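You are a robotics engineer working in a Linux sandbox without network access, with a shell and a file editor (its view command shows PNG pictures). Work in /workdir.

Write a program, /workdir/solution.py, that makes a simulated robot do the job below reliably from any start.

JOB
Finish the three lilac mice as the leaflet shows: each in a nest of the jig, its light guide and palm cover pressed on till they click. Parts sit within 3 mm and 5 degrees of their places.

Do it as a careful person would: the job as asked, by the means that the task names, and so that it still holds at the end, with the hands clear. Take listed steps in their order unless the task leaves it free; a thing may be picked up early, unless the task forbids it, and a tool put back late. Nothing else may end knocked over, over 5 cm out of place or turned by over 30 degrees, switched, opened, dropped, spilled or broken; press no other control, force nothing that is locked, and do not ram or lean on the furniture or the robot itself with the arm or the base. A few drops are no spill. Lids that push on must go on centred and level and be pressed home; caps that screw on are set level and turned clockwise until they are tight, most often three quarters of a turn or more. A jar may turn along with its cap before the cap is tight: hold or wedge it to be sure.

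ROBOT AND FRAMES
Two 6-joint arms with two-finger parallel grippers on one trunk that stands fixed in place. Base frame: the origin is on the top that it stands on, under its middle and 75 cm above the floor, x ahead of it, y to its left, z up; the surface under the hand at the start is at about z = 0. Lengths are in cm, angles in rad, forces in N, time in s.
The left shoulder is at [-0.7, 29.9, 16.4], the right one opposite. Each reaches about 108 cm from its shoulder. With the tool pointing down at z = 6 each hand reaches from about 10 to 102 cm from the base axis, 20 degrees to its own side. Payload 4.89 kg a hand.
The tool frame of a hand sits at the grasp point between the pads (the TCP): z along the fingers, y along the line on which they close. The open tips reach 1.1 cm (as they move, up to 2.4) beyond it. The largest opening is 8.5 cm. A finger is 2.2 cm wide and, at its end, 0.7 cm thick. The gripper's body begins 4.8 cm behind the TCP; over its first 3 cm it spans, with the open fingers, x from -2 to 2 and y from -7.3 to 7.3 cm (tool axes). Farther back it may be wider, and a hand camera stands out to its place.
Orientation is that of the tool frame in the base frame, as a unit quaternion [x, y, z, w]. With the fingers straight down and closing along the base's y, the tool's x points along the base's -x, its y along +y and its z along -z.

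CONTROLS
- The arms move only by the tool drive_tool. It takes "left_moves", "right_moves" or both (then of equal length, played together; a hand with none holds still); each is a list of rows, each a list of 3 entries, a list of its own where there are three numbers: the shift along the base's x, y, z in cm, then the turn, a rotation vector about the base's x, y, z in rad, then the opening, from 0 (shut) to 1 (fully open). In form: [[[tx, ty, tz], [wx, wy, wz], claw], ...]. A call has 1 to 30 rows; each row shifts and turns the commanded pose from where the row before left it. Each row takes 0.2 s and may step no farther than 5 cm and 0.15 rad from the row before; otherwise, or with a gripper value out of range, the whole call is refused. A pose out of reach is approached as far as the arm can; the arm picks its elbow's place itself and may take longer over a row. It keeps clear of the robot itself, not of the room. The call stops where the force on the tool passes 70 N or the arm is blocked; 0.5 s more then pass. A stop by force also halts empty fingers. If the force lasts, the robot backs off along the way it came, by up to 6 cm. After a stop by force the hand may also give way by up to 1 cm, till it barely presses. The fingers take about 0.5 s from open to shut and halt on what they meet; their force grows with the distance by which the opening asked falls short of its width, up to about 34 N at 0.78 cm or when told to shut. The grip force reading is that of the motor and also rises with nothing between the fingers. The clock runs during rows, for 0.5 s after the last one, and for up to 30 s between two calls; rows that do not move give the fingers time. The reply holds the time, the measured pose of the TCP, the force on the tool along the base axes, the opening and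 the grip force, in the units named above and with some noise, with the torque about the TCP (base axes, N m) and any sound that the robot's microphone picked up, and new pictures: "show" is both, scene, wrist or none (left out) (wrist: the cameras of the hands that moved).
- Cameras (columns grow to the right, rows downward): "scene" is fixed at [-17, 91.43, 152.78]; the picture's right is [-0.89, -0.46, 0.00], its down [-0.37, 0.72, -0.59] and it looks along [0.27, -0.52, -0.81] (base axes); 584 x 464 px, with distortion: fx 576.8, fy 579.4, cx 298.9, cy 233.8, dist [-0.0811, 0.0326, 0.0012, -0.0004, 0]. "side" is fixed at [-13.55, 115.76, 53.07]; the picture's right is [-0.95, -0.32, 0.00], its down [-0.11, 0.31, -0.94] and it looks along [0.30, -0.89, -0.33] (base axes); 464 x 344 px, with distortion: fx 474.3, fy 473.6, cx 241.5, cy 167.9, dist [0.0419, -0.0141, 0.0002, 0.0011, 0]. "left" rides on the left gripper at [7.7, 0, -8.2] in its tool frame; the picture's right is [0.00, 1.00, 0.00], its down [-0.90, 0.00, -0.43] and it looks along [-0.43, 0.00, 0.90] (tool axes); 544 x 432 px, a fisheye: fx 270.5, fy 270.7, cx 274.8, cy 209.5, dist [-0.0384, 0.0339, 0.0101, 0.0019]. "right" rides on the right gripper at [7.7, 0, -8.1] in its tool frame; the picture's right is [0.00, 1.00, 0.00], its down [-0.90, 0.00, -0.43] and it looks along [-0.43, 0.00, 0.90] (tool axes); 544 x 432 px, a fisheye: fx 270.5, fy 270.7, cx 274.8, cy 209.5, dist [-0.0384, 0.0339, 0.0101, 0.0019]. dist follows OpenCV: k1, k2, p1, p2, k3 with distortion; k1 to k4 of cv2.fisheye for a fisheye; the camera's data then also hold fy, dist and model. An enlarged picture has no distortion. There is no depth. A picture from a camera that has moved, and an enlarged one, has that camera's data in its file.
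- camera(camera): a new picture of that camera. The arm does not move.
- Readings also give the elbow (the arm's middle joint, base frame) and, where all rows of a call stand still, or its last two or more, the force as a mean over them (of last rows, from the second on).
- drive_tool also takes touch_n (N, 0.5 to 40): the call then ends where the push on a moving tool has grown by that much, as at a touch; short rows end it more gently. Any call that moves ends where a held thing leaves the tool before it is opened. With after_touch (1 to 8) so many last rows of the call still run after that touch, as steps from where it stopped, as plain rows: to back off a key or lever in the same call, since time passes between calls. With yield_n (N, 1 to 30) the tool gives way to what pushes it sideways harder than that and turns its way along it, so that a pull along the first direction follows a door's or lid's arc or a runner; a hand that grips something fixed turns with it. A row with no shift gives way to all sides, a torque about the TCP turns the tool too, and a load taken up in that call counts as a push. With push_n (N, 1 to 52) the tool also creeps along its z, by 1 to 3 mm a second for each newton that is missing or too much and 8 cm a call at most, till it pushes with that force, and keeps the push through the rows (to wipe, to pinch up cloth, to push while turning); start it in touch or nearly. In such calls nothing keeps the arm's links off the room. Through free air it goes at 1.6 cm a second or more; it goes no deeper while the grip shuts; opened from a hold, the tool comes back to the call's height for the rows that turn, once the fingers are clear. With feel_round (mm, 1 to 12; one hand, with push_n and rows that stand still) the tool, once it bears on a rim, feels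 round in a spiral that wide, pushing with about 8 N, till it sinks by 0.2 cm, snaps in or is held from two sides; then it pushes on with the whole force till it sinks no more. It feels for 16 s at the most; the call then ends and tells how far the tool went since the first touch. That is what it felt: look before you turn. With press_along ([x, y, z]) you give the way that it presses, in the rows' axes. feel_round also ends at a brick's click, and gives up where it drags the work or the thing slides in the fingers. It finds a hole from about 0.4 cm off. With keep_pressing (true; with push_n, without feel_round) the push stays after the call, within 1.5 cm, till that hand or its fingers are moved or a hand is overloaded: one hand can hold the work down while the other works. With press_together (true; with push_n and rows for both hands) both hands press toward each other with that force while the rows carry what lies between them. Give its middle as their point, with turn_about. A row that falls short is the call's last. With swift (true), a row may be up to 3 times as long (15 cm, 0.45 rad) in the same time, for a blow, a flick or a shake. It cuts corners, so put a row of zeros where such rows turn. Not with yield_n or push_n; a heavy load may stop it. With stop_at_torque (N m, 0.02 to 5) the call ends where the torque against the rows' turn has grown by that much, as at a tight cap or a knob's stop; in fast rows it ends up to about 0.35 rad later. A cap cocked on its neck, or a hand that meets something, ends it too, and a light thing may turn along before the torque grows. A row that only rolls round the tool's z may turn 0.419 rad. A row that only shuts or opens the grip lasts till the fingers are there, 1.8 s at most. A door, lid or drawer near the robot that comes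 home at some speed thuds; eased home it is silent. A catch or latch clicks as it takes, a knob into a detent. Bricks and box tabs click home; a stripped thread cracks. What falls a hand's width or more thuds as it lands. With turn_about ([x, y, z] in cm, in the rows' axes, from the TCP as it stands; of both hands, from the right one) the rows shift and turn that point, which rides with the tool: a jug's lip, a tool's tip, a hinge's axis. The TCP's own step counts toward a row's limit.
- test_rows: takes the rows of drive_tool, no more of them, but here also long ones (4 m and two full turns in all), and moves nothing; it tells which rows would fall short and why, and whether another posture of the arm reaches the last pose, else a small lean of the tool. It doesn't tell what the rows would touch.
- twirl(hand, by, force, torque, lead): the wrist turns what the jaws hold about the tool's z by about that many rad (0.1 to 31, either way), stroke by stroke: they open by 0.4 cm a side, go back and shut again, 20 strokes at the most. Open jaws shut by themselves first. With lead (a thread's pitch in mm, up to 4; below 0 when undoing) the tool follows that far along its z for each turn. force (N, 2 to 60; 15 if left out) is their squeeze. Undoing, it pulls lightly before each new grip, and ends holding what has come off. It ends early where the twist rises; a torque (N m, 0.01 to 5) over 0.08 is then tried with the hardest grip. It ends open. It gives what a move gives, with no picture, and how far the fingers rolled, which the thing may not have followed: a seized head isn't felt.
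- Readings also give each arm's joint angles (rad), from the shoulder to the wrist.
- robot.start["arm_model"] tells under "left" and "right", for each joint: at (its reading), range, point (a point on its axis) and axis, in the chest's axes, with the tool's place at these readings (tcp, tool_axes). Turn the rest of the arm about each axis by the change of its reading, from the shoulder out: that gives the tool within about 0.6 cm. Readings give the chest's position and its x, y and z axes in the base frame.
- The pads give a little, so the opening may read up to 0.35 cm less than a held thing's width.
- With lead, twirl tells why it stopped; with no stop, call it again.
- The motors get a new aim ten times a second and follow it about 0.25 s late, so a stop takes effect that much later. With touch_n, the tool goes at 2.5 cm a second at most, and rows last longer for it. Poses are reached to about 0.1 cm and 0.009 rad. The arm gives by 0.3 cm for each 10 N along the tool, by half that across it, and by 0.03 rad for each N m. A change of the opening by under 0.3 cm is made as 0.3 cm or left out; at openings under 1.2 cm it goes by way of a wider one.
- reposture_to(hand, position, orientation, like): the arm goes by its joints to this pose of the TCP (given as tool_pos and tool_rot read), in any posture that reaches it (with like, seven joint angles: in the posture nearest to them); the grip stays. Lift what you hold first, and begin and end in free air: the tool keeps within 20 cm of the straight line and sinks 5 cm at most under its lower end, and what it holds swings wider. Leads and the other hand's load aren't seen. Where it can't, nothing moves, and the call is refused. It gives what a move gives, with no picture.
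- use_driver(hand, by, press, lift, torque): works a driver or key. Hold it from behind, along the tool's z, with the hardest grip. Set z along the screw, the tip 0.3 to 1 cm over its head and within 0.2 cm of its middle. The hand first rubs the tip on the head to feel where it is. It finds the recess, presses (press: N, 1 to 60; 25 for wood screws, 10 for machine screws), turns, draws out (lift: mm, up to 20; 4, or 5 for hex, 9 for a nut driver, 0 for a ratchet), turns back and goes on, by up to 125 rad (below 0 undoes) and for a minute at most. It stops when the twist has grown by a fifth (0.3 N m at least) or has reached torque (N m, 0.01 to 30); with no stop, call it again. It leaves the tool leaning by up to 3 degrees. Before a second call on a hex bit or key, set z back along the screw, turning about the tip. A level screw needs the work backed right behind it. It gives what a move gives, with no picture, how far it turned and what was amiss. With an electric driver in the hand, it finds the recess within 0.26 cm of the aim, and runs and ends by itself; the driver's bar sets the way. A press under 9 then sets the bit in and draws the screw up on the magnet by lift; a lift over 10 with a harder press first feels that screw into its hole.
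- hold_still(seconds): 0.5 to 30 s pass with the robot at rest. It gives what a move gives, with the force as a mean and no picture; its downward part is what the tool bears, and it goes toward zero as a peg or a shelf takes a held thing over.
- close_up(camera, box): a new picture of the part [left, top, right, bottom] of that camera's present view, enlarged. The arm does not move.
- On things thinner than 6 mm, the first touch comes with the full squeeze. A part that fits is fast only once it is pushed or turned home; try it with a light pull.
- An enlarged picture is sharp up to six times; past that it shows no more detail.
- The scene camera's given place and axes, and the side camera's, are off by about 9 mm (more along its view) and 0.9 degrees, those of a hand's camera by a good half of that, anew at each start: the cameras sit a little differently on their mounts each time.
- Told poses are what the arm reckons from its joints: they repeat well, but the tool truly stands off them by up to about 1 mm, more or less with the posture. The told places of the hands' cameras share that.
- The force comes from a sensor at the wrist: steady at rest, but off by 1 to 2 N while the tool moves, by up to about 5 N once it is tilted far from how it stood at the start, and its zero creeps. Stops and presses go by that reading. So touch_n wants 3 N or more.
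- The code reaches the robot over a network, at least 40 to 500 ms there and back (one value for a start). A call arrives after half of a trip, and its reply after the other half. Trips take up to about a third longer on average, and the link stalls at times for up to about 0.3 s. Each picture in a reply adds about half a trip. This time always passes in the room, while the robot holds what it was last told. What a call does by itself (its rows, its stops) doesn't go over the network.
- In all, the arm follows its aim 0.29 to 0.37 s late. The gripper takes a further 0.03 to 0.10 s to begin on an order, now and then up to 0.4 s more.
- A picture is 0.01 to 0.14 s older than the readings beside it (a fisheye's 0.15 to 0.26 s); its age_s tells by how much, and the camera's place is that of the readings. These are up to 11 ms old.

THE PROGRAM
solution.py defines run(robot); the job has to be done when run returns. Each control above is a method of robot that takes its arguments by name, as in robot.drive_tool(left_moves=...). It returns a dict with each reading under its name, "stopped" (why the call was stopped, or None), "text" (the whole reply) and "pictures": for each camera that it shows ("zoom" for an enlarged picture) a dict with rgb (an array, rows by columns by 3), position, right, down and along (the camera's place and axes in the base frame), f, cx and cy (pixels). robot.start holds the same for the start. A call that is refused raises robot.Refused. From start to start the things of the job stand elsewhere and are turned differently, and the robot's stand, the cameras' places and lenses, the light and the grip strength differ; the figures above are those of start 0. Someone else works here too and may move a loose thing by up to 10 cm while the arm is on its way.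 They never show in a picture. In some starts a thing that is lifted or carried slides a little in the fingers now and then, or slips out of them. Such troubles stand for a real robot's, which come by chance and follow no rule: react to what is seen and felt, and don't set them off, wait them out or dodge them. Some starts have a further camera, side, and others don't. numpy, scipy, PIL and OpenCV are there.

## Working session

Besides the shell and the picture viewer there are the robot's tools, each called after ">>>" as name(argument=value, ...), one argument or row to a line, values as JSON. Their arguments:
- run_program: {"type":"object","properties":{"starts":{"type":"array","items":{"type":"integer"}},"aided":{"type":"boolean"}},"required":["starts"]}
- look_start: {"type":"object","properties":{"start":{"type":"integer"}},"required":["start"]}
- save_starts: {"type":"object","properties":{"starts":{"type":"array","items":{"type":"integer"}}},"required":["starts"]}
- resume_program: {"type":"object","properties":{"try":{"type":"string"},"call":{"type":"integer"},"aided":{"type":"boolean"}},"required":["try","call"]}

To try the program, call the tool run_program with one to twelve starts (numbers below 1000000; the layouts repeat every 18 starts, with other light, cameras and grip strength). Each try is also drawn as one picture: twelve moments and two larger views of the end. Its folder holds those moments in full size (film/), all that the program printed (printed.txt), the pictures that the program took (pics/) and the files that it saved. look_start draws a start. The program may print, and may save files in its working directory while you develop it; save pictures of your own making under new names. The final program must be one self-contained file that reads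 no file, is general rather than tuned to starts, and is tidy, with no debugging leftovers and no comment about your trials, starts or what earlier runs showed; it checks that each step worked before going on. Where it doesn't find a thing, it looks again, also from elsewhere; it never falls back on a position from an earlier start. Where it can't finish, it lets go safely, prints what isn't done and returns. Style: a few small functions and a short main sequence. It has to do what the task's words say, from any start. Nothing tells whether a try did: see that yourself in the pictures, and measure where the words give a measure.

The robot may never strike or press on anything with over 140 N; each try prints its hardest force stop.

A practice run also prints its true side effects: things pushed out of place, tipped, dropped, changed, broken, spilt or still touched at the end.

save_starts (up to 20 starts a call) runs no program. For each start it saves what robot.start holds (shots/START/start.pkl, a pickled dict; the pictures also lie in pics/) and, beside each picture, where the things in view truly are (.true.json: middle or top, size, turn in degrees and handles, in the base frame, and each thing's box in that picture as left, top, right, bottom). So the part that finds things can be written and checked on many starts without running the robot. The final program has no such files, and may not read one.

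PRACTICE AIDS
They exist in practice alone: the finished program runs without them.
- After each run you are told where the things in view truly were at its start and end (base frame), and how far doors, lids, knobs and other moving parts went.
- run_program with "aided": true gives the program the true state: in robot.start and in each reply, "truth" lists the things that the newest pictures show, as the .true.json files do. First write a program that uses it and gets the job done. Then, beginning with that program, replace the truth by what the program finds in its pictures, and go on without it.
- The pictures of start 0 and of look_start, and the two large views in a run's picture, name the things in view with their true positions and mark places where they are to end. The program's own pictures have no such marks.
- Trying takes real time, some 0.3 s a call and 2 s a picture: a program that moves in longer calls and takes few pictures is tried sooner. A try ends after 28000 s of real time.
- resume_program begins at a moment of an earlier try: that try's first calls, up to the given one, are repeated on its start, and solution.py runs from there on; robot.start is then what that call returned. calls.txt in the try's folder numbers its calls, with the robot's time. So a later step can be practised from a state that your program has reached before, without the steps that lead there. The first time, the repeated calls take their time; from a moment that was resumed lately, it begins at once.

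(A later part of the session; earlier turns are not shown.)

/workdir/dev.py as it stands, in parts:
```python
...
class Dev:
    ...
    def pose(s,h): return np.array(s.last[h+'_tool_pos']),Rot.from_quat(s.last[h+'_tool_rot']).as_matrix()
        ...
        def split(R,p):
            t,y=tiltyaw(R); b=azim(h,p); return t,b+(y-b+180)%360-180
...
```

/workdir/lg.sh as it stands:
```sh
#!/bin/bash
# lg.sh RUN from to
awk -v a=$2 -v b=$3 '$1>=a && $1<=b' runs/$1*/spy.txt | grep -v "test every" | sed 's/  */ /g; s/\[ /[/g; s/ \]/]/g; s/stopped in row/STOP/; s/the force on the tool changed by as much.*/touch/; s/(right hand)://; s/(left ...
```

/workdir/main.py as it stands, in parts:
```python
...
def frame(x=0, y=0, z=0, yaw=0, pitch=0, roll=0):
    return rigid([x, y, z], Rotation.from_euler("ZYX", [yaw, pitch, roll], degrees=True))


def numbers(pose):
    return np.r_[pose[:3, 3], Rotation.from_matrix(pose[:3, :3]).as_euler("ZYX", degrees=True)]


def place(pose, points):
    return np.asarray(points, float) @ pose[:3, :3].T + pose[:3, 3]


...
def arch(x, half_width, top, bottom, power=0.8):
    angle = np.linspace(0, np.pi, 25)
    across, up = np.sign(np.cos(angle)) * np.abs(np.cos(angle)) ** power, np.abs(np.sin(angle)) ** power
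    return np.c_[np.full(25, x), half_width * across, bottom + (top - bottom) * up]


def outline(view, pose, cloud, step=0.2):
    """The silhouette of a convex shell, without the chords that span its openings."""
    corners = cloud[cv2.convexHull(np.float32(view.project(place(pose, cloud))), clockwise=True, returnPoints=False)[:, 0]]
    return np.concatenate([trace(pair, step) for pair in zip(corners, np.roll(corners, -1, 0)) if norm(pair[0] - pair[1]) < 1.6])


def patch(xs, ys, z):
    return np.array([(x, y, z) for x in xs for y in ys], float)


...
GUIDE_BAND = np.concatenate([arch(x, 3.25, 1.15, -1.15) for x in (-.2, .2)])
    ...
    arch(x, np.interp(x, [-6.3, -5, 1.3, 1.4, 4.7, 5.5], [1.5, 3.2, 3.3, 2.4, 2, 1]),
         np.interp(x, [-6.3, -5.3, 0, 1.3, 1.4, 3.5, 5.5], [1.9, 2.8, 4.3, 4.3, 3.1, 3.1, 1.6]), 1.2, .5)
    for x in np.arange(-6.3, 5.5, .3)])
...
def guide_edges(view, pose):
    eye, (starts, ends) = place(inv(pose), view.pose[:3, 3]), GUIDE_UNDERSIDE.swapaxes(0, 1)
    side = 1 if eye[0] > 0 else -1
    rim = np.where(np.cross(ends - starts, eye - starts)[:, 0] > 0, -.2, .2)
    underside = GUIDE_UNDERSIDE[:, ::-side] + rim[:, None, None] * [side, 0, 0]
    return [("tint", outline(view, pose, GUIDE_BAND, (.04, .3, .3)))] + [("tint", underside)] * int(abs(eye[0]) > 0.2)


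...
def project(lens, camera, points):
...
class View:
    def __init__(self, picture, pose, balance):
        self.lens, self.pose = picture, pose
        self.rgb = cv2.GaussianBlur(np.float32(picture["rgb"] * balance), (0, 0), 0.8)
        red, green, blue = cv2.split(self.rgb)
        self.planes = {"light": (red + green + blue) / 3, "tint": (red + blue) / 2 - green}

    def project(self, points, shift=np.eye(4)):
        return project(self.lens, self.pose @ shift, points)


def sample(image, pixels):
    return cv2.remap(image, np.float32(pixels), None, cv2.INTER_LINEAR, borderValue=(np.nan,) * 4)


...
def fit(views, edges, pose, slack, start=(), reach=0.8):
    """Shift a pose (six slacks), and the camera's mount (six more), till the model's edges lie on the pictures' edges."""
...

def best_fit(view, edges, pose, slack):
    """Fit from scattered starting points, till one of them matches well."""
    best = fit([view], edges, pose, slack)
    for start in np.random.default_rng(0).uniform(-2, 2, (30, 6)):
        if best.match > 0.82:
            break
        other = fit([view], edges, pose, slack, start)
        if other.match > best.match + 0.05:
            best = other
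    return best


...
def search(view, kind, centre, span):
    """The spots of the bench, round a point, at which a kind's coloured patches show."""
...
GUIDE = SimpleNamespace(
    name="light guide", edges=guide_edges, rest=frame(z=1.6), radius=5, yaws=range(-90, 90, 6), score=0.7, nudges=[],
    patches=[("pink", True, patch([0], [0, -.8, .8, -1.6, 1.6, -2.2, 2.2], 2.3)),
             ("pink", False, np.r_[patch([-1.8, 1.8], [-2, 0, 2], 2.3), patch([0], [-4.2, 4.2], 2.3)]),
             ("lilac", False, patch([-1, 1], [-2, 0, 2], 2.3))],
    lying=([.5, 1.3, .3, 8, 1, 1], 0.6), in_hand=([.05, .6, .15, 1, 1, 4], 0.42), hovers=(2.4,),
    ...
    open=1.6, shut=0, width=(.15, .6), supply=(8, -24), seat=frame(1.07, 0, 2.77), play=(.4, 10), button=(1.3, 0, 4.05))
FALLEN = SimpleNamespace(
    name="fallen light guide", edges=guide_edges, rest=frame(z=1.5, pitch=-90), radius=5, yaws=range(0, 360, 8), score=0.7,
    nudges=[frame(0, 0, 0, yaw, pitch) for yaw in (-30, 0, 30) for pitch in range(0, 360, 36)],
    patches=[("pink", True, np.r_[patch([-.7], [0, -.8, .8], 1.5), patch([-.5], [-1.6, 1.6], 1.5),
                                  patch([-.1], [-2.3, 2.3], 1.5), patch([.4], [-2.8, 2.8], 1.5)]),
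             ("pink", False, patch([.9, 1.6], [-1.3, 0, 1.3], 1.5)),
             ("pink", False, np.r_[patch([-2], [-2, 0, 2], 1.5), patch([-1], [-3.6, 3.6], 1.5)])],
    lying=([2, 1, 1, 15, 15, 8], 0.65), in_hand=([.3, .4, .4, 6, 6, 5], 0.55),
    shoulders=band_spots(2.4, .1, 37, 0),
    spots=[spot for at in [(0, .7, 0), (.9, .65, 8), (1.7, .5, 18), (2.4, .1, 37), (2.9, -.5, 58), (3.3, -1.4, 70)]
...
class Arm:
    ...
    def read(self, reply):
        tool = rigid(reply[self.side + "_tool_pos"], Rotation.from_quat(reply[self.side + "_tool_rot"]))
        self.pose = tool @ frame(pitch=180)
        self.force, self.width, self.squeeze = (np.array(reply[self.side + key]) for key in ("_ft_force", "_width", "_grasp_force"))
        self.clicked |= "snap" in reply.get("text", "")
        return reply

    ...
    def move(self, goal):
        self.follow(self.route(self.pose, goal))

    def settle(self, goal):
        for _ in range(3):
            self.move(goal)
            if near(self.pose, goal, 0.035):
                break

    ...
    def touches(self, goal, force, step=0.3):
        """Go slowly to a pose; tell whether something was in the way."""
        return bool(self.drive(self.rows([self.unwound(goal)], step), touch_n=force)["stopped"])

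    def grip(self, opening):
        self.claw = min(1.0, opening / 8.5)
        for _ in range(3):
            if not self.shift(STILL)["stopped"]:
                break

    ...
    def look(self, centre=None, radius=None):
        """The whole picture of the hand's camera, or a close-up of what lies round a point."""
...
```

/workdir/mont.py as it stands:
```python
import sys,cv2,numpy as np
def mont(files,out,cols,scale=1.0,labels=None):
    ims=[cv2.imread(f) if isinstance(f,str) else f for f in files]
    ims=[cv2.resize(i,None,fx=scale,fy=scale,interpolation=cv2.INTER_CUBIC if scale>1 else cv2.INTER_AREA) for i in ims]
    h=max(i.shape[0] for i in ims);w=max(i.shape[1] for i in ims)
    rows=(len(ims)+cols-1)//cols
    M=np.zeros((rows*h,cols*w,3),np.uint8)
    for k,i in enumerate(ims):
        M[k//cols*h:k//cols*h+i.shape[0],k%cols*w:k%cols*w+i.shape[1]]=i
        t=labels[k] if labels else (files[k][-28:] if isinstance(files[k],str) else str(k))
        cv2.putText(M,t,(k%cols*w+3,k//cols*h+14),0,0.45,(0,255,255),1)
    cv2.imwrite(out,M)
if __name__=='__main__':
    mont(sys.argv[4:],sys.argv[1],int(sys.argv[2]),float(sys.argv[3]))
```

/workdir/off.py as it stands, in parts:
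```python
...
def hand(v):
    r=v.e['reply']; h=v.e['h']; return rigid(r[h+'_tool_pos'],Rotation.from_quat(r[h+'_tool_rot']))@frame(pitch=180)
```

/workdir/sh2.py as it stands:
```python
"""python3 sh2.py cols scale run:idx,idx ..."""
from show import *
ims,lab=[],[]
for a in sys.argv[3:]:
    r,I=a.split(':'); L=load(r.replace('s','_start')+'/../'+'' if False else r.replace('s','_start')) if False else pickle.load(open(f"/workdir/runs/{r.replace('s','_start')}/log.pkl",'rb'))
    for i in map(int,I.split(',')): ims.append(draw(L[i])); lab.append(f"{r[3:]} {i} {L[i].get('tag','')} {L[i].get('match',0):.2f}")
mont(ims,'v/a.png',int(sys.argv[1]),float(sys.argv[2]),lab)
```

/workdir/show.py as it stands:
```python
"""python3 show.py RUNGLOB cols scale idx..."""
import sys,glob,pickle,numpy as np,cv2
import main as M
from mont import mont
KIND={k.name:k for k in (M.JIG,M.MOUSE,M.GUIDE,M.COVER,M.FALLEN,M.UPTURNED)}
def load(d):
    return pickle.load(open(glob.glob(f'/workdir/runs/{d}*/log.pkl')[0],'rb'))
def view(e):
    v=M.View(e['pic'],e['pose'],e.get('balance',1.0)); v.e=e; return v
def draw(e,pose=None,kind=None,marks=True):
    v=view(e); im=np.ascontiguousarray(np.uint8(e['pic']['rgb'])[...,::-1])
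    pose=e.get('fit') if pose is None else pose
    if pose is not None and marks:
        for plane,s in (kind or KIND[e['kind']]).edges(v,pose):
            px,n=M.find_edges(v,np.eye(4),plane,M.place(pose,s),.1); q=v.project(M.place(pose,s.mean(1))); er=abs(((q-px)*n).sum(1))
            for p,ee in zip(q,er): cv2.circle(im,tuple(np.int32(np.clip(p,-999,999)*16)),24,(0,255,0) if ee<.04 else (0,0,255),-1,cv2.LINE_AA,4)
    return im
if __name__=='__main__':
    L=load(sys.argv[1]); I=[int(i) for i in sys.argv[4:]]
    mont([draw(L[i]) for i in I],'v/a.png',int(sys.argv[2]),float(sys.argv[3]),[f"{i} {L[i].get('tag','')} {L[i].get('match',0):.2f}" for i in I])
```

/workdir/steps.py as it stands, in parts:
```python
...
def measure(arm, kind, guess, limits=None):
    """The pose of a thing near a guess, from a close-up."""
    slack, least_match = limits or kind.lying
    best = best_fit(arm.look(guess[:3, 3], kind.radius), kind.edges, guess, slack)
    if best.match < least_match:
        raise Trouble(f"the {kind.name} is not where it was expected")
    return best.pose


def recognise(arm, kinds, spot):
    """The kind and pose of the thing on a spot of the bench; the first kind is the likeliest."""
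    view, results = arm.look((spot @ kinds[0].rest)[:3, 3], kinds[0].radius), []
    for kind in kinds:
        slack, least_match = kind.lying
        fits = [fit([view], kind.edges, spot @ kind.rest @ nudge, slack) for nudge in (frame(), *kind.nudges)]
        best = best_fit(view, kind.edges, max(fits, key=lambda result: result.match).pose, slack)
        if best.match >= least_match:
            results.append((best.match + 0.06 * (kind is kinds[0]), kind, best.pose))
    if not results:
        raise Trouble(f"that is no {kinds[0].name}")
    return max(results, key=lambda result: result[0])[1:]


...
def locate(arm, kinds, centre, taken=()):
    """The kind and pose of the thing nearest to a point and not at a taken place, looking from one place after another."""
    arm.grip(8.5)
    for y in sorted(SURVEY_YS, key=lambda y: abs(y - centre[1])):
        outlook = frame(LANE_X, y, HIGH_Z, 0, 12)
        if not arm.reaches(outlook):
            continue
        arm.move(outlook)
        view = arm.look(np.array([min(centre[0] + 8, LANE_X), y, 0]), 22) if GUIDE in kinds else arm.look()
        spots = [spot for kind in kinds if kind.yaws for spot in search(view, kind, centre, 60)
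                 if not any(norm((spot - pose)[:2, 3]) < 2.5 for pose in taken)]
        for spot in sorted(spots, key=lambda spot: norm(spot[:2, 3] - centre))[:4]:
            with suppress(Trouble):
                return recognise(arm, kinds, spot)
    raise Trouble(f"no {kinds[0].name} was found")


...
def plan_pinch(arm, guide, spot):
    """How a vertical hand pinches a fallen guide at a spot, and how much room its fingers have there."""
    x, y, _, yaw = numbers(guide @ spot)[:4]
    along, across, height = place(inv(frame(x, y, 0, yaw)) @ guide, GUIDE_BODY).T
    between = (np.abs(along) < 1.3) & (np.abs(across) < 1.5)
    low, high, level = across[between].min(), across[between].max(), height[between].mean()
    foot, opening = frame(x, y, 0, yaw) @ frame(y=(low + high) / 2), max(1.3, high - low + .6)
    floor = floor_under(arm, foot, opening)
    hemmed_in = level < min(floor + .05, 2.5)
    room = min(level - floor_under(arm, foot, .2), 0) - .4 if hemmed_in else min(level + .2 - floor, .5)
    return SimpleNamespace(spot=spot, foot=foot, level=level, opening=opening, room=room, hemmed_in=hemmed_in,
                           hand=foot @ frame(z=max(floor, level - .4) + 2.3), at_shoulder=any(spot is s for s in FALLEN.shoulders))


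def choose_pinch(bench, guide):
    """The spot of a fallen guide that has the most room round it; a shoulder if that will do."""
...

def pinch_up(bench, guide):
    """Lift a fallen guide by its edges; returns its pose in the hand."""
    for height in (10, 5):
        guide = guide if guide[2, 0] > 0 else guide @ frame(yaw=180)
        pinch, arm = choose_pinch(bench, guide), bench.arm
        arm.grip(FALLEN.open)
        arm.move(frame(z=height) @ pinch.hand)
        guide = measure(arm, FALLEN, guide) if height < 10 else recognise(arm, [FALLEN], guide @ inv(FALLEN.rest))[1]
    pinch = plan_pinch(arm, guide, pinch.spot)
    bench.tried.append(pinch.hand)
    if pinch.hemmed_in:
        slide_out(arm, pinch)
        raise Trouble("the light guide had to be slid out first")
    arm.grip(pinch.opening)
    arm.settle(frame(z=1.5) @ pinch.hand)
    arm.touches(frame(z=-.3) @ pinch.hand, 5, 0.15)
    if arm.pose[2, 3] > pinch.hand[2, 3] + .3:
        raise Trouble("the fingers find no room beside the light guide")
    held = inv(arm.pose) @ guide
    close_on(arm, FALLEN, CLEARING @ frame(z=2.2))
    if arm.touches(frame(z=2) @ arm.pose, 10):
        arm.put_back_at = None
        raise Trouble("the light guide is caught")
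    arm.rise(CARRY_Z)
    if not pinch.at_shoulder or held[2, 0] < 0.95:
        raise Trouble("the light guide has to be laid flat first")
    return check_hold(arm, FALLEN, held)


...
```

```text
truly, at the end (base frame, cm): bare lilac mouse middle [37.7, -10.0, 2.9], turned -90.0 degrees; bare lilac mouse middle [37.6, 10.1, 2.9], turned -90.0 degrees; bare lilac mouse middle [37.7, -0.1, 2.9], turned -90.0 degrees; pink light guide middle [38.7, 10.1, 3.8], turned -90.0 degrees; lilac palm cover middle [41.5, 10.1, 3.4], turned -90.0 degrees; pink light guide middle [38.8, -0.2, 3.8], turned -90.0 degrees; lilac palm cover middle [41.6, -0.2, 3.4], turned -91.0 degrees; pink light guide middle [38.8, -10.0, 3.8], turned -90.0 degrees; lilac palm cover middle [41.6, -10.0, 3.4], turned -90.0 degrees; yellow speed button middle [36.7, 10.1, 4.4], slid to -0.0 (shut 0.0, open 0.1); right mouse button middle [35.0, 11.9, 3.7], turned to -0.0 degrees (shut 0.0, open 1.0); left mouse button middle [35.0, 8.3, 3.7], turned to -0.0 degrees (shut 0.0, open 1.0); yellow thumb button middle [36.4, 7.0, 3.2], slid to -0.0 (shut 0.0, open 0.1); scroll wheel middle [34.2, 10.1, 3.4], turned to -0.0 degrees (shut 0.0, open 360.0); yellow speed button middle [36.8, -0.1, 4.4], slid to -0.0 (shut 0.0, open 0.1); right mouse button middle [35.1, 1.7, 3.7], turned to -0.0 degrees (shut 0.0, open 1.0)
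truly, parts that move: yellow speed button slides from 0 (shut) to 1 (open) mm: -0 at the start, -0 to -0 on the way, -0 at the end; right mouse button turns from 0 (shut) to 1 (open) degrees: -0 at the start, -0 to -0 on the way, -0 at the end; left mouse button turns from 0 (shut) to 1 (open) degrees: -0 at the start, -0 to -0 on the way, -0 at the end; yellow thumb button slides from 0 (shut) to 1 (open) mm: -0 at the start, -0 to -0 on the way, -0 at the end; scroll wheel turns from 0 (shut) to 360 (open) degrees: -0 at the start, -0 to -0 on the way, -0 at the end; right mouse button turns from 0 (shut) to 1 (open) degrees: -0 at the start, -0 to -0 on the way, -0 at the end; right mouse button turns from 0 (shut) to 1 (open) degrees: -0 at the start, -0 to -0 on the way, -0 at the end; left mouse button turns from 0 (shut) to 1 (open) degrees: -0 at the start, -0 to -0 on the way, -0 at the end
calls 442 pics 90 t 773.7 real 1146

start 311: the program ran to its end; ended at 850 s after 444 calls; force stops 0; side effects: none; picture: runs/040_start311/film.png
truly, at the start (base frame, cm): bare lilac mouse middle [23.6, 20.2, 1.9], turned 101.0 degrees; bare lilac mouse middle [48.1, 22.2, 1.9], turned -77.0 degrees; bare lilac mouse middle [29.7, 38.5, 1.9], turned -84.0 degrees; pink light guide middle [23.8, -23.8, 1.6], turned -90.0 degrees; lilac palm cover middle [22.5, -34.0, 1.6], turned -95.0 degrees; pink light guide middle [32.0, -23.8, 1.6], turned -90.0 degrees; lilac palm cover middle [32.5, -33.3, 1.6], turned -87.0 degrees; pink light guide middle [40.2, -23.8, 1.6], turned -90.0 degrees; lilac palm cover middle [40.8, -34.1, 1.6], turned -83.0 degrees; leaflet middle [59.1, -6.7, 13.3], turned -95.0 degrees; yellow speed button middle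 [47.1, 22.0, 3.4], slid to -0.0 (shut 0.0, open 0.1); yellow thumb button middle [47.5, 18.9, 2.2], slid to -0.0 (shut 0.0, open 0.1); left mouse button middle [45.9, 19.9, 2.7], turned to -0.0 degrees (shut 0.0, open 1.0); scroll wheel middle [44.7, 21.5, 2.4], turned to -0.0 degrees (shut 0.0, open 360.0); right mouse button middle [45.1, 23.4, 2.7], turned to -0.0 degrees (shut 0.0, open 1.0); right mouse button middle [26.5, 19.0, 2.7], turned to -0.0 degrees (shut 0.0, open 1.0)
truly, at the end (base frame, cm): bare lilac mouse middle [32.7, 9.9, 2.9], turned -91.0 degrees; bare lilac mouse middle [32.7, -0.1, 2.9], turned -89.0 degrees; bare lilac mouse middle [32.6, -9.9, 2.9], turned -89.0 degrees; pink light guide middle [33.7, 9.9, 3.8], turned -91.0 degrees; lilac palm cover middle [36.5, 9.9, 3.4], turned -90.0 degrees; pink light guide middle [33.7, -0.1, 3.8], turned -90.0 degrees; lilac palm cover middle [36.5, 0.0, 3.4], turned -89.0 degrees; pink light guide middle [33.7, -9.9, 3.8], turned -89.0 degrees; lilac palm cover middle [36.5, -9.9, 3.4], turned -89.0 degrees; yellow speed button middle [31.7, 9.9, 4.4], slid to -0.0 (shut 0.0, open 0.1); left mouse button middle [30.0, 8.1, 3.7], turned to -0.0 degrees (shut 0.0, open 1.0); right mouse button middle [30.0, 11.8, 3.7], turned to -0.0 degrees (shut 0.0, open 1.0); yellow thumb button middle [31.4, 6.9, 3.2], slid to -0.0 (shut 0.0, open 0.1); yellow speed button middle [31.7, -0.1, 4.4], slid to -0.0 (shut 0.0, open 0.1); scroll wheel middle [29.2, 10.0, 3.4], turned to -0.0 degrees (shut 0.0, open 360.0); right mouse button middle [30.0, 1.7, 3.7], turned to -0.0 degrees (shut 0.0, open 1.0)
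truly, parts that move: yellow speed button slides from 0 (shut) to 1 (open) mm: -0 at the start, -0 to -0 on the way, -0 at the end; yellow thumb button slides from 0 (shut) to 1 (open) mm: -0 at the start, -0 to -0 on the way, -0 at the end; left mouse button turns from 0 (shut) to 1 (open) degrees: -0 at the start, -0 to -0 on the way, -0 at the end; scroll wheel turns from 0 (shut) to 360 (open) degrees: -0 at the start, -0 to -0 on the way, -0 at the end; right mouse button turns from 0 (shut) to 1 (open) degrees: -0 at the start, -0 to -0 on the way, -0 at the end; right mouse button turns from 0 (shut) to 1 (open) degrees: -0 at the start, -0 to -0 on the way, -0 at the end; right mouse button turns from 0 (shut) to 1 (open) degrees: -0 at the start, -0 to -0 on the way, -0 at the end; right mouse button turns from 0 (shut) to 1 (open) degrees: -0 at the start, -0 to -0 on the way, -0 at the end
calls 444 pics 91 t 849.7 real 1309
```

```bash
cd /workdir && ./lg.sh 040_start304 205 250 150 | grep -E " [MR] |PRINT|STOP"; echo; ./lg.sh 040_start306 245 365 150 | grep -E " [MR] |PRINT|STOP|ITEM"
```

```text
205 M pick_up l guide #48 m=1.00 at [36.98 -23.58 1.33 -0.21] d [-0.03 0.15 -0.21 -0. -0.02 -0.17]
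211 l 16 t 375.1 p [31.98, -4.12, 12.11] F [-0.6, -0.1, -0.4] w 0.0 g 23.4 STOP 9  the held thing left the tool; the commanded pose is now the measure
211 PRINT Trying again: the left arm did not arrive: STOP 9  the held thing left the tool; the commanded pose is now the measured one.
218 M find l guide #49 m=0.58 NONE at [37.73 0.38 3.58 -0.1] d [-1. 0.44 -0.26 0.09 0.24 -0.19]
223 R l fallen #51 m=[0.2 0.74] at [34.2 -15.37 2.44 84.9 -65.34 -120.25]
227 R l fallen #52 m=[0.74] at [34.48 -15.38 1.45 90.13 -54.07 -124.64]
231 M pinch_up l guide #53 m=0.64 NONE at [34.44 -15.73 0.77 92.74] d [-0.76 0.07 0.09 11.77 -10.48 1.79]
231 PRINT Trying again: the fallen light guide is not where it was expected.
240 R l fallen #55 m=[0.2 0.93] at [34.33 -15.71 1.86 64.79 -85.44 -97.]
244 R l fallen #56 m=[0.7] at [34.4 -15.58 0.92 109.94 -46.65 -138.56]
248 M pinch_up l guide #57 m=0.65 NONE at [34.42 -15.86 0.49 101.17] d [-0.5 0. 0.13 12.49 -3.29 2.81]
248 PRINT Trying again: the fallen light guide is not where it was expected.

246 r 21 {'touch_n': 3} t 512.5 p [37.02, -33.69, 5.12] F [-0.2, 0.3, 0.7] w 0.0 g 24.1 STOP 12  touch
250 M pick_up r guide #54 m=0.96 at [36.99 -33.56 1.34 0.1] d [0.02 0.14 -0.23 0.07 0.26 -0.13]
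254 r 16 t 528.8 p [38.76, -9.97, 12.43] F [-0.6, 0.3, -0.3] w 0.0 g 27.8 STOP 14  the held thing left the tool; the commanded pose is now the measure
254 PRINT Trying again: the right arm did not arrive: STOP 14  the held thing left the tool; the commanded pose is now the measured one.
261 M find r guide #55 m=0.57 NONE at [37.66 -9.64 3.6 0.14] d [-1.03 0.33 -0.2 0.1 0.23 -0.18]
266 R r fallen #57 m=[0.32 0.54] NONE at [38.19 -10.26 2.8 -178.53 21.17 -160.11]
267 R r fallen #58 m=[0.34 0.53] NONE at [36.64 -10.2 3.68 6.42 -37.68 164.45]
271 R r fallen #60 m=[0.28 0.54] NONE at [38.25 -9.45 2.47 0.79 -7.96 3.36]
272 R r fallen #61 m=[0.28 0.57] NONE at [36.42 -10.05 4.61 -177.38 -9.01 -6.98]
273 R r light #62 m=[0.99 0.99] at [28.84 -33.8 1.31 0.04 -0.4 0.29]
277 M pick_up r guide #63 m=0.99 at [28.79 -33.67 1.46 0.06] d [-0.04 0.13 0.15 0.01 0.5 0.16]
280 r 20 {'touch_n': 3} t 608.4 p [28.81, -33.71, 5.13] F [0.3, -0.5, 0.9] w 0.0 g 24.3 STOP 13  touch
284 M pick_up r guide #64 m=0.96 at [28.81 -33.53 1.29 0.08] d [0.01 0.14 -0.29 0.01 0.25 -0.19]
292 M check_hold r guide #65 m=0.66 at [38.73 -10.06 6.24 0.21] d [0.01 -0.14 -0.03 -0.2 0.2 -0.01]
293 M seated r mouse #66 m=0.80 at [37.68 -10.09 1.01 0.1] d [0.06 -0.12 -0.02 0.07 -0.05 0.08]
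300 r 7 {'touch_n': 5} t 649.7 p [38.57, -9.94, 7.25] F [0.2, 0.5, 1.2] w 0.36 g 29.6 STOP 4  touch
303 M seated r mouse #67 m=0.91 at [37.61 -10.06 1.01 0.52] d [-0.01 -0.09 -0.02 0.48 -0.1 0.13]
304 M seated r guide #68 m=1.00 at [38.7 -10. 3.9 1.13] d [0.02 0.05 0.11 0.61 0.03 0.14]
318 M seated r mouse #69 m=0.84 at [37.62 -10.03 1. 0.48] d [0.01 -0.06 -0.02 0.44 -0.09 0.12]
318 ITEM light guide 10
323 R r light #71 m=[0.22] NONE at [36.39 -11.76 1.71 -94.06 -0.01 -0.04]
338 PRINT Trying again: no light guide was found.
358 R r fallen #80 m=[0.24 0.55] NONE at [39.78 -8. 1.01 -179.89 14.74 38.06]
363 R r fallen #82 m=[0.28 0.39] NONE at [36.43 -12.56 2.27 82.16 20.88 153.59]
363 PRINT Trying again: no light guide was found.
```

```bash
cd /workdir && python3 sh2.py 5 .5 040s304:51,52,53,55,56 040s306:55,57,58,61,69
```

```text
(no output)
```

View /workdir/v/a.png

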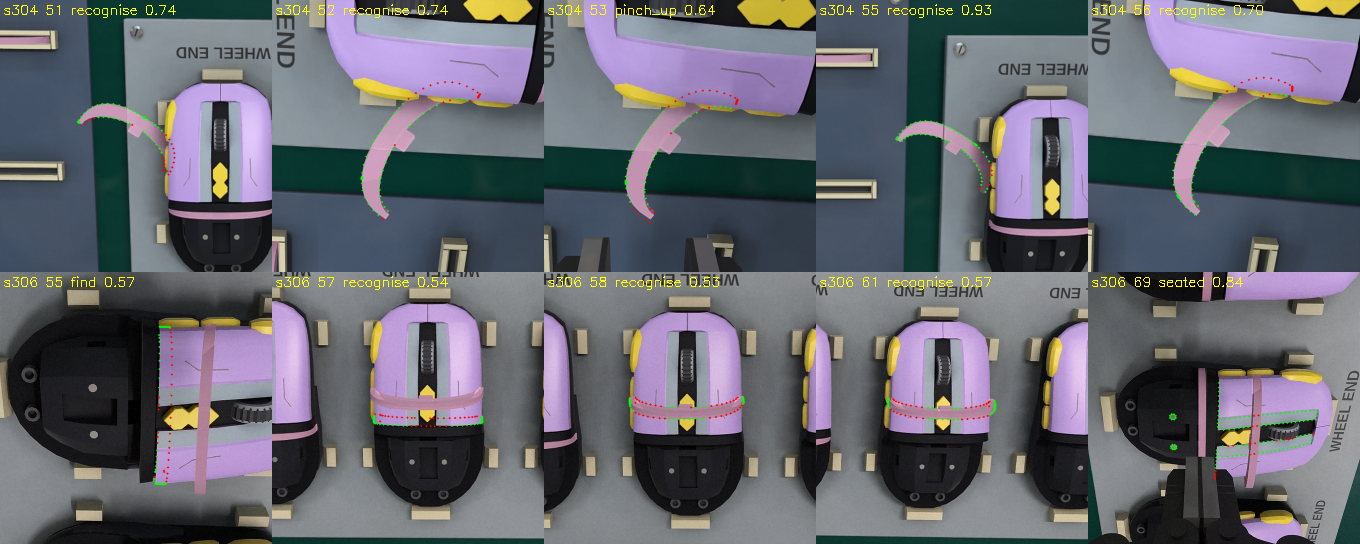

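```bash
cd /workdir && cat > t10.py <<'EOF'
from show import *
from main import *
import main as M, glob
np.set_printoptions(suppress=True,precision=2,linewidth=200)
for r in ['040_start306','040_start304','040_start301','040_start303','040_start309','040_start311']:
    L=load(r); e=[e for e in L if e.get('tag')=='seated' and e['kind']=='light guide'][0]; v=view(e); g=e['fit']; m=g@inv(GUIDE.seat)
    pink=sample(v.rgb,v.project(place(g,arch(0,3.25,1.15,-1.15)[8:17]))[None])[0]
    lil=sample(v.rgb,v.project(place(m,patch([-1,-2,-3],[-2,2],3.1)))[None])[0]
    print(r,np.nanmedian(pink,0),np.nanmedian(lil,0))
L=load('040_start306')
ims=[]
for e in [L[55],L[58],L[69],load('040_start304')[53],load('032_start207')[53],load('032_start203')[52]]:
    v=view(e); r,g,b=cv2.split(v.rgb); t=v.planes['tint']
    ims.append(cv2.cvtColor(np.uint8(np.clip(100+2.5*(t-np.clip(1.5*(b-r),0,t.clip(0))),0,255)),cv2.COLOR_GRAY2BGR))
mont(ims,'v/a.png',6,.42,['']*6)
EOF
python3 t10.py
```

```text
040_start306 [168.56 126.91 153.11] [170.47 143.97 204.34]
040_start304 [205.02 153.79 187.7 ] [198.96 168.33 241.63]
040_start301 [186.82 141.26 169.6 ] [186.76 158.57 221.53]
040_start303 [188.76 142.68 172.03] [187.32 159.12 220.15]
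040_start309 [203.78 152.65 184.5 ] [193.82 162.95 233.  ]
040_start311 [198.57 146.35 177.63] [186.41 154.9  222.19]
```

View /workdir/v/a.png

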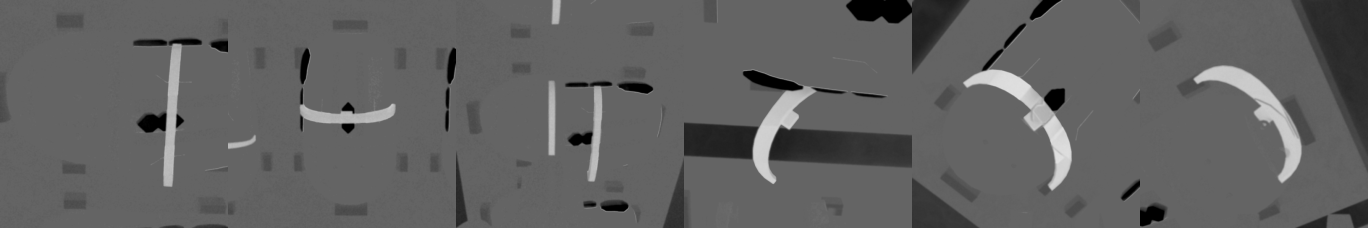

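```bash
cd /workdir && python3 - <<'EOF'
c=open('core.py').read()
c=c.replace('''        self.planes = {"light": (red + green + blue) / 3, "tint": (red + blue) / 2 - green}
''','''        tint = (red + blue) / 2 - green
        self.planes = {"light": (red + green + blue) / 3, "tint": tint, "pink": np.maximum(tint - 1.5 * (blue - red).clip(0), 0)}
''')
c=c.replace('''return [("tint", outline(view, pose, GUIDE_BAND, (.04, .3, .3)))] + [("tint", underside)]''','''return [("pink", outline(view, pose, GUIDE_BAND, (.04, .3, .3)))] + [("pink", underside)]''')
open('core.py','w').write(c)
EOF
cat core.py arm.py steps.py > main.py
cat > t11.py <<'EOF'
from show import *
from main import *
import main as M, glob, collections
from multiprocessing import Pool
np.set_printoptions(suppress=True,precision=2,linewidth=200)
def one(r):
    out=[]
    for i,e in enumerate(load(r)):
        if e.get('kind')=='light guide' and e['tag'] in('pick_up','check_hold','seated','find'):
            lim=GUIDE.in_hand if e['tag']=='check_hold' else GUIDE.lying
            b=best_fit(view(e),guide_edges,e['guess'],lim[0])
            out.append((e['tag'],r,i,e['match'],b.match,numbers(inv(e['fit'])@b.pose)))
    return out
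R=sum(Pool(4).map(one,[f'040_start{n}' for n in range(300,312)]),[])
for tag in('pick_up','check_hold','seated','find'):
    S=[x for x in R if x[0]==tag]; D=np.array([x[5] for x in S]); m=np.array([x[3:5] for x in S])
    print(tag,len(S),'match',m.mean(0),m.min(0),'mean',D.mean(0),'sd',D.std(0),'max',abs(D).max(0))
EOF
nproc; time python3 t11.py
```

```text
2
pick_up 70 match [0.96 0.95] [0.91 0.91] mean [-0.    0.02 -0.04  0.03  0.04 -0.  ] sd [0.   0.01 0.02 0.05 0.12 0.03] max [0.01 0.08 0.15 0.12 0.39 0.11]
check_hold 33 match [0.63 0.63] [0.5 0.5] mean [-0.   -0.    0.    0.    0.   -0.06] sd [0.   0.   0.01 0.06 0.06 0.23] max [0.01 0.   0.01 0.21 0.22 0.51]
seated 33 match [0.98 0.98] [0.91 0.92] mean [-0.   -0.01  0.01  0.    0.01  0.  ] sd [0.   0.   0.01 0.03 0.06 0.01] max [0.   0.01 0.02 0.09 0.21 0.02]
find 2 match [0.57 0.  ] [0.57 0.  ] mean [ 1.01 -0.39  0.23 -0.1  -0.23  0.19] sd [0.02 0.05 0.03 0.   0.   0.  ] max [1.03 0.44 0.26 0.1  0.24 0.19]
real	0m43.802s
user	1m23.106s
sys	0m1.399s
```

```bash
cd /workdir && python3 - <<'EOF'
c=open('core.py').read()
a=c.index('FALLEN = SimpleNamespace('); b=c.index('    shoulders=band_spots')
c=c[:a]+'''FALLEN = SimpleNamespace(
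    name="fallen light guide", edges=guide_edges, rest=frame(z=2.5), radius=5, yaws=range(0, 180, 8), score=0.65,
    nudges=[frame(0, 0, 0, yaw, pitch) @ frame(z=-.75) for yaw in (-30, 0, 30) for pitch in range(0, 360, 45)],
    patches=[("pink", True, patch([0], [0, -.5, .5, -1, 1, -1.5, 1.5, -2, 2], 2.5))],
    lying=([1.5, 1, 1.5, 15, 15, 10], 0.5), in_hand=([.3, .4, .4, 6, 6, 5], 0.55),
'''+c[b:]
open('core.py','w').write(c)
EOF
cat core.py arm.py steps.py > main.py
cat > t12.py <<'EOF'
from show import *
from main import *
import main as M, glob, time
from multiprocessing import Pool
np.set_printoptions(suppress=True,precision=1,linewidth=200)
END={'040_start304':[(34.5,-15.5,1.2)],'040_start306':[(36.1,-10.1,5.0)]}
def one(a):
    r,i=a; L=load(r); e=L[i]; v=view(e)
    T=[np.array(t['centre']) for t in (e['truth'] or []) if 'guide' in t['name'] and 'size' in t and (t['tilt']>20 or t['centre'][2]>4.2)]+[np.array(x) for x in END.get(r,[])]
    if not T: return
    spots=search(v,FALLEN,T[0],60); s=f"{r[-7:]} {i} n={len(spots)}"
    for t in T:
        q=v.project(t)
        if not (0<q[0]<v.rgb.shape[1] and 0<q[1]<v.rgb.shape[0]): continue
        sp=min(spots,key=lambda p:norm(p[:2,3]-t[:2])) if spots else frame(99)
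        s+=f" | T{t} d={norm(sp[:2,3]-t[:2]):.1f}"
        for j in range(i+1,min(i+5,len(L))):
            if L[j].get('tag')!='recognise': break
            if norm(L[j]['guess'][:2,3]-t[:2])<2.5:
                arm=SimpleNamespace(look=lambda *a:view(L[j])); t0=time.time(); ms=[]
                bf=M.best_fit
                def spy(*a): x=bf(*a); ms.append(x.match); return x
                M.best_fit=spy
                try: k,p=recognise(arm,[GUIDE,FALLEN],sp); s+=f" {k.name[:4]} err {p[:3,3]-t} up {p[2,0]:.2f}"
                except Trouble: s+=" NONE"
                M.best_fit=bf; s+=f" m {ms[0]:.2f} {ms[1]:.2f} {time.time()-t0:.0f}s"; break
    return s
J=[]
for r in ['032_start201','032_start202','032_start203','032_start206','032_start207','035_start206','040_start304','040_start306']:
    L=load(r); seen=[]
    for i,e in enumerate(L[:-1]):
        if 'tag' in e and e['tag']=='' and L[i+1].get('tag')=='recognise' and 'guide' in L[i+1]['kind'] and 'fit' not in e and any(x.get('kind')==FALLEN.name for x in L[i+1:i+4]):
            key=np.r_[e['hand'][:2,3],L[i+1]['guess'][:2,3]]
            if all(norm(key-k)>1 for k in seen): seen.append(key); J.append((r,i))
for s in Pool(2).map(one,J):
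    if s: print(s)
EOF
time python3 t12.py
```

```text
tart201 44 n=9 | T[ 28.5 -22.1   0.7] d=1.2 fall err [-0.   0.1 -0.2] up -0.91 m 0.09 1.00 5s
tart201 49 n=7 | T[ 30.5 -26.9   0.9] d=0.7 fall err [-0.   0.1  0.2] up 0.97 m 0.84 0.95 3s
tart201 57 n=6 | T[ 30.5 -26.9   0.9] d=1.0
tart201 76 n=13 | T[41.  -9.2  1.2] d=1.1 fall err [-0.2  0.1  0.4] up -1.00 m 0.18 0.97 5s | T[ 29.3 -26.7   0.6] d=1.2
tart201 119 n=11
tart201 122 n=13 | T[ 29.3 -26.7   0.6] d=1.1 fall err [0.  0.1 0.1] up 1.00 m 0.27 0.97 5s
tart201 135 n=11 | T[14.5 -1.8  0.2] d=0.5 fall err [-0.   0.  -0.3] up 0.87 m 0.18 0.78 8s
tart201 152 n=14 | T[35.5  0.8  1.2] d=0.3 fall err [-0.2  0.2  0.9] up 0.99 m 0.27 0.95 5s
tart202 54 n=5 | T[ 25.  -13.5   0.2] d=1.9 fall err [-0.1  0.3  0.5] up -1.00 m 0.20 0.95 5s
tart202 58 n=5 | T[ 25.  -13.5   0.2] d=1.2 fall err [-0.   0.  -0.2] up -1.00 m 0.23 0.99 5s
tart202 62 n=6 | T[ 25.  -13.5   0.2] d=1.2 fall err [-0.   0.  -0.2] up -1.00 m 0.23 0.99 5s
tart203 50 n=10 | T[38.  -8.8  2.2] d=0.5 fall err [ 0.  -0.1  0.2] up -1.00 m 0.26 0.99 5s
tart203 63 n=9 | T[37.9 -8.7  2.2] d=0.5 fall err [-0.1 -0.1  0.6] up -0.85 m 0.27 0.97 5s
tart206 45 n=9 | T[37.9 12.1  1.7] d=1.4 fall err [-0.1  0.1  0.3] up -0.98 m 0.19 1.00 4s
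tart206 57 n=8 | T[38.2 12.2  1.7] d=1.6 fall err [-0.1  0.   0.2] up -0.91 m 0.19 0.99 4s
tart207 51 n=4 | T[ 37.8 -20.2   5. ] d=0.5 fall err [-0.   0.   0.1] up 0.98 m 0.26 0.99 4s
tart207 55 n=4 | T[ 37.8 -20.2   5. ] d=0.4 fall err [-0.1  0.1  0.1] up 0.97 m 0.22 1.00 4s
tart207 64 n=5 | T[ 28.1 -13.8   1.2] d=1.1 fall err [-0.1  0.  -0.3] up 1.00 m 0.14 1.00 4s
tart207 69 n=4 | T[ 28.1 -13.8   1.2] d=0.5 fall err [-0.1 -0.1  0.1] up 0.99 m 0.28 1.00 4s
tart207 88 n=5 | T[ 27.3 -15.    1.1] d=1.1 fall err [ 0.1 -0.1 -0.8] up -1.00 m 0.14 0.91 4s
tart207 92 n=6 | T[ 26.6 -17.1   0.9] d=0.8 fall err [-0.   0.   0.1] up -0.99 m 0.22 0.93 4s
tart207 96 n=5 | T[ 26.  -18.7   0.6] d=0.7 fall err [-0.   0.  -0.3] up 0.98 m 0.23 0.96 5s
tart207 100 n=6 | T[ 26.  -18.7   0.6] d=0.7
tart207 121 n=6 | T[ 24.8 -16.4   0.5] d=1.0 fall err [ 0.1  0.  -0.4] up -1.00 m 0.16 0.81 7s | T[ 26.1 -18.6   0.2] d=1.6 fall err [-1.2  2.2 -0.1] up -1.00 m 0.16 0.81 7s
tart207 134 n=9 | T[ 24.8 -16.4   0.5] d=1.6 fall err [ 1.3 -2.1 -0.7] up 1.00 m 0.18 0.86 5s | T[ 26.1 -18.6   0.2] d=0.9 fall err [-0.   0.1 -0.4] up 1.00 m 0.18 0.86 4s
tart207 146 n=5 | T[19.4  1.8  0.2] d=1.3 fall err [-0.1 -0.  -0.6] up -1.00 m 0.24 0.99 4s
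tart206 1 n=10 | T[37.9 12.1  1.7] d=1.5 fall err [0.  0.  0.1] up -0.98 m 0.24 1.00 4s
tart206 5 n=8 | T[38.1 12.1  1.7] d=1.7 fall err [-0.   0.   0.2] up -0.91 m 0.22 0.96 4s
tart206 13 n=11 | T[40.1 10.5  1.2] d=1.1 fall err [-0.  0. -0.] up 1.00 m 0.23 0.96 4s
tart206 22 n=5 | T[12.5 12.1  0.2] d=0.6 fall err [-0.1  0.  -0.5] up 0.95 m 0.20 0.92 4s
tart304 50 n=7 | T[ 34.5 -15.5   1.2] d=1.6 fall err [-0.2 -0.3 -0.4] up 0.67 m 0.22 0.68 6s
tart304 54 n=6 | T[ 34.5 -15.5   1.2] d=1.8 fall err [-0.1 -0.1  0. ] up 1.00 m 0.24 0.96 5s
tart306 56 n=6 | T[ 36.1 -10.1   5. ] d=1.2 fall err [ 0.2  0.1 -0. ] up -0.19 m 0.39 1.00 4s
tart306 59 n=6 | T[ 36.1 -10.1   5. ] d=1.5 fall err [ 0.3  0.1 -0.3] up -0.18 m 0.42 0.93 4s
tart306 79 n=7 | T[ 36.1 -10.1   5. ] d=2.1
tart306 81 n=3
tart306 125 n=4 | T[ 36.1 -10.1   5. ] d=1.8
real	1m34.364s
user	2m36.112s
sys	0m4.736s
```

```bash
cd /workdir && cat > t13.py <<'EOF'
from show import *
from main import *
import main as M
np.set_printoptions(suppress=True,precision=2,linewidth=200)
L=load('040_start304'); g=L[55]['fit']
for i in (52,53,56,57):
    arm=SimpleNamespace(look=lambda *a:view(L[i]))
    p=recognise(arm,[FALLEN],g@inv(FALLEN.rest))[1]; b=best_fit(view(L[i]),guide_edges,g,FALLEN.lying[0]); c=fit([view(L[i])],guide_edges,g,[.7,.5,.5,6,6,4])
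    print(i,p[:3,3],p[:3,0],'|',b.pose[:3,3],b.pose[:3,0],round(b.match,2),'|',c.pose[:3,3],c.pose[:3,0],round(c.match,2))
ims=[]
for r,i in [('032_start201',152),('035_start206',13),('040_start306',56)]:
    e=load(r)[i]; v=view(e); im=draw(e,marks=False)
    for s in search(v,FALLEN,np.array([32,0]),60): cv2.circle(im,tuple(np.int32(v.project(s[:3,3]+[0,0,2.5]))),9,(0,0,255),2)
    ims.append(im)
mont(ims,'v/a.png',3,.8,['']*3)
EOF
python3 t13.py
```

```text
52 [ 34.27 -16.53  -0.84] [ 0.13 -0.1   0.99] | [ 34.37 -15.88   0.55] [-0.   -0.03  1.  ] 0.7 | [ 34.44 -15.42   1.43] [-0.    0.03  1.  ] 0.58
53 [ 34.38 -15.73   1.05] [-0.06 -0.03  1.  ] | [ 34.37 -15.78   0.98] [-0.02 -0.04  1.  ] 0.59 | [ 34.47 -15.46   1.35] [-0.01  0.03  1.  ] 0.62
56 [ 34.32 -16.28  -0.39] [ 0.09 -0.07  0.99] | [ 34.31 -16.24  -0.24] [ 0.07 -0.07  1.  ] 0.7 | [ 34.36 -15.75   0.9 ] [-0.02 -0.01  1.  ] 0.68
57 [ 34.4  -15.47   1.51] [-0.13  0.01  0.99] | [ 34.4  -15.63   1.16] [-0.03 -0.01  1.  ] 0.61 | [ 34.45 -15.47   1.34] [0.   0.03 1.  ] 0.61
```

View /workdir/v/a.png

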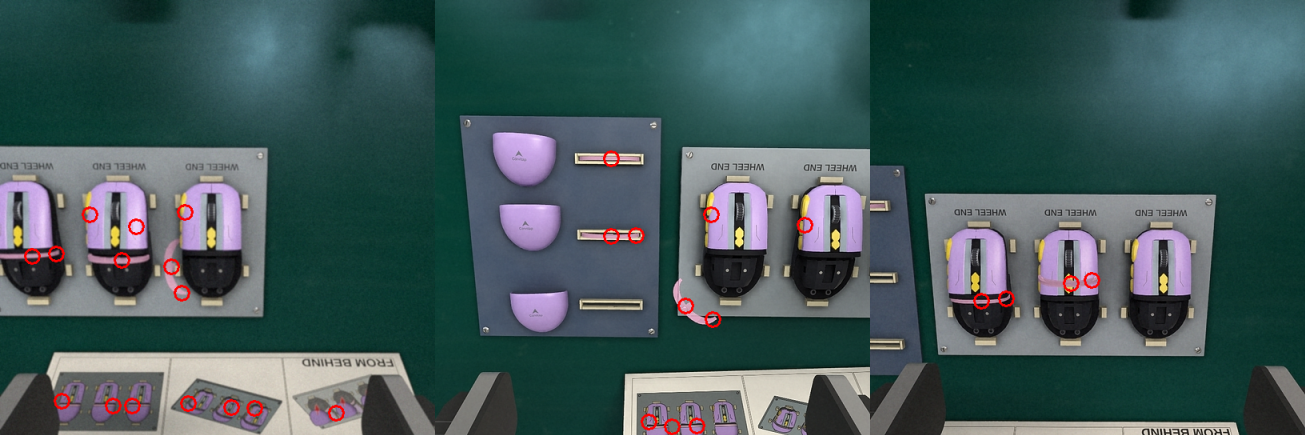

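```bash
cd /workdir && python3 - <<'EOF'
c=open('core.py').read()
c=c.replace('''def best_fit(view, edges, pose, slack):''','''def best_fit(views, edges, pose, slack):''').replace("best = fit([view], edges, pose, slack)\n","best = fit(views, edges, pose, slack)\n").replace("other = fit([view], edges, pose, slack, start)","other = fit(views, edges, pose, slack, start)")
c=c.replace("np.interp(x, [-6.3, -5.3, 0, 1.3, 1.4, 3.5, 5.5], [1.9, 2.8, 4.3, 4.3, 3.1, 3.1, 1.6])","np.interp(x, [-6.3, -5.3, -3.5, 0, 1.3, 1.4, 3.5, 5.5], [1.9, 2.9, 3.7, 4.3, 4.3, 3.1, 3.1, 1.6])")
open('core.py','w').write(c)
s=open('steps.py').read()
s=s.replace("best_fit(arm.look(guess[:3, 3], kind.radius), kind.edges","best_fit([arm.look(guess[:3, 3], kind.radius)], kind.edges")
s=s.replace("best = best_fit(view, kind.edges, max(","best = best_fit([view], kind.edges, max(")
s=s.replace('''        spots = [spot for kind in kinds if kind.yaws for spot in search(view, kind, centre, 60)
                 if not any(norm((spot - pose)[:2, 3]) < 2.5 for pose in taken)]
        for spot in sorted(spots, key=lambda spot: norm(spot[:2, 3] - centre))[:4]:
            with suppress(Trouble):
                return recognise(arm, kinds, spot)
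''','''        spots = [spot for kind in kinds if kind.yaws for spot in search(view, kind, centre, 60)]
        for spot in sorted(spots, key=lambda spot: norm(spot[:2, 3] - centre))[:8]:
            with suppress(Trouble):
                kind, pose = recognise(arm, kinds, spot)
                if pose[2, 3] > -2 and all(norm((pose - seat)[:2, 3]) > 1 for seat in taken):
                    return kind, pose
''')
a=s.index('def pinch_up'); b=s.index('    bench.tried.append(pinch.hand)')
s=s[:a]+'''def inspect(arm, guide):
    """The pose of a fallen guide, with x upward, as seen from three sides: a mouse may hide part of it."""
    views = []
    for yaw in (-70, 0, 70):
        arm.move(frame(*guide[:2, 3], 15, yaw))
        views.append(arm.look(guide[:3, 3], FALLEN.radius))
    guide = best_fit(views, guide_edges, guide, FALLEN.lying[0]).pose
    return guide if guide[2, 0] > 0 else guide @ frame(yaw=180)


def pinch_up(bench, guide):
    """Lift a fallen guide by its edges; returns its pose in the hand."""
    choose_pinch(bench, guide)
    guide = inspect(bench.arm, guide)
    pinch, arm = choose_pinch(bench, guide), bench.arm
    arm.grip(pinch.opening)
    arm.move(frame(z=5) @ pinch.hand)
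'''+s[b:]
s=s.replace('''    arm.grip(pinch.opening)
    arm.settle(frame(z=1.5) @ pinch.hand)
    arm.touches(frame(z=-.3) @ pinch.hand, 5, 0.15)''','''    arm.settle(frame(z=1.5) @ pinch.hand)
    arm.touches(frame(z=-.2) @ pinch.hand, 4, 0.15)''')
s=s.replace("return SimpleNamespace(spot=spot, foot=foot,","return SimpleNamespace(foot=foot,")
open('steps.py','w').write(s)
EOF
cat core.py arm.py steps.py > main.py; python3 -c "import main"; sed -n '/^def choose_pinch/,/^def hand_over/p' steps.py
```

```text
def choose_pinch(bench, guide):
    """The spot of a fallen guide that has the most room round it; a shoulder if that will do."""
    def merit(pinch):
        at_leaflet = place(inv(bench.arm.jig) @ pinch.hand, [(-10, 0, 0), (0, 7, 0), (0, -7, 0)])[:, 0].max() > 14
        return pinch.room + .2 * pinch.at_shoulder - .1 * pinch.opening - .2 * bench.tries(pinch.hand, 1, 180) - at_leaflet

    pinches = sorted((plan_pinch(bench.arm, guide, spot) for spot in FALLEN.shoulders + FALLEN.spots), key=merit, reverse=True)
    hand, _ = choose_grip(bench, [[pinch.hand for pinch in pinches[:6]]], frame(), [frame()])
    return next(pinch for pinch in pinches if pinch.hand is hand)


def slide_out(arm, pinch):
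    """Lay the shut fingertips on a fallen guide and slide it away from what hems it in."""
    offsets = np.array([(pinch.foot[:3, 3] - point)[:2] for point in place(arm.jig, FIXTURES) if point[2] > pinch.level])
    away = (offsets / (1 + norm(offsets, axis=1, keepdims=True) ** 4)).sum(0)
    arm.grip(0)
    arm.move(pinch.foot @ frame(z=pinch.level + 3.6))
    arm.touches(pinch.foot @ frame(z=pinch.level + 2.2), 3, 0.1)
    arm.drive([[STILL, STILL, 0]] * 5 + [[[*0.2 * away / norm(away), 0], STILL, 0]] * 12, push_n=7, yield_n=12)


def inspect(arm, guide):
    """The pose of a fallen guide, with x upward, as seen from three sides: a mouse may hide part of it."""
    views = []
    for yaw in (-70, 0, 70):
        arm.move(frame(*guide[:2, 3], 15, yaw))
        views.append(arm.look(guide[:3, 3], FALLEN.radius))
    guide = best_fit(views, guide_edges, guide, FALLEN.lying[0]).pose
    return guide if guide[2, 0] > 0 else guide @ frame(yaw=180)


def pinch_up(bench, guide):
    """Lift a fallen guide by its edges; returns its pose in the hand."""
    choose_pinch(bench, guide)
    guide = inspect(bench.arm, guide)
    pinch, arm = choose_pinch(bench, guide), bench.arm
    arm.grip(pinch.opening)
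    arm.move(frame(z=5) @ pinch.hand)
    bench.tried.append(pinch.hand)
    if pinch.hemmed_in:
        slide_out(arm, pinch)
        raise Trouble("the light guide had to be slid out first")
    arm.settle(frame(z=1.5) @ pinch.hand)
    arm.touches(frame(z=-.2) @ pinch.hand, 4, 0.15)
    if arm.pose[2, 3] > pinch.hand[2, 3] + .3:
        raise Trouble("the fingers find no room beside the light guide")
    held = inv(arm.pose) @ guide
    close_on(arm, FALLEN, CLEARING @ frame(z=2.2))
    if arm.touches(frame(z=2) @ arm.pose, 10):
        arm.put_back_at = None
        raise Trouble("the light guide is caught")
    arm.rise(CARRY_Z)
    if not pinch.at_shoulder or held[2, 0] < 0.95:
        raise Trouble("the light guide has to be laid flat first")
    return check_hold(arm, FALLEN, held)


def hand_over(bench, held):
```

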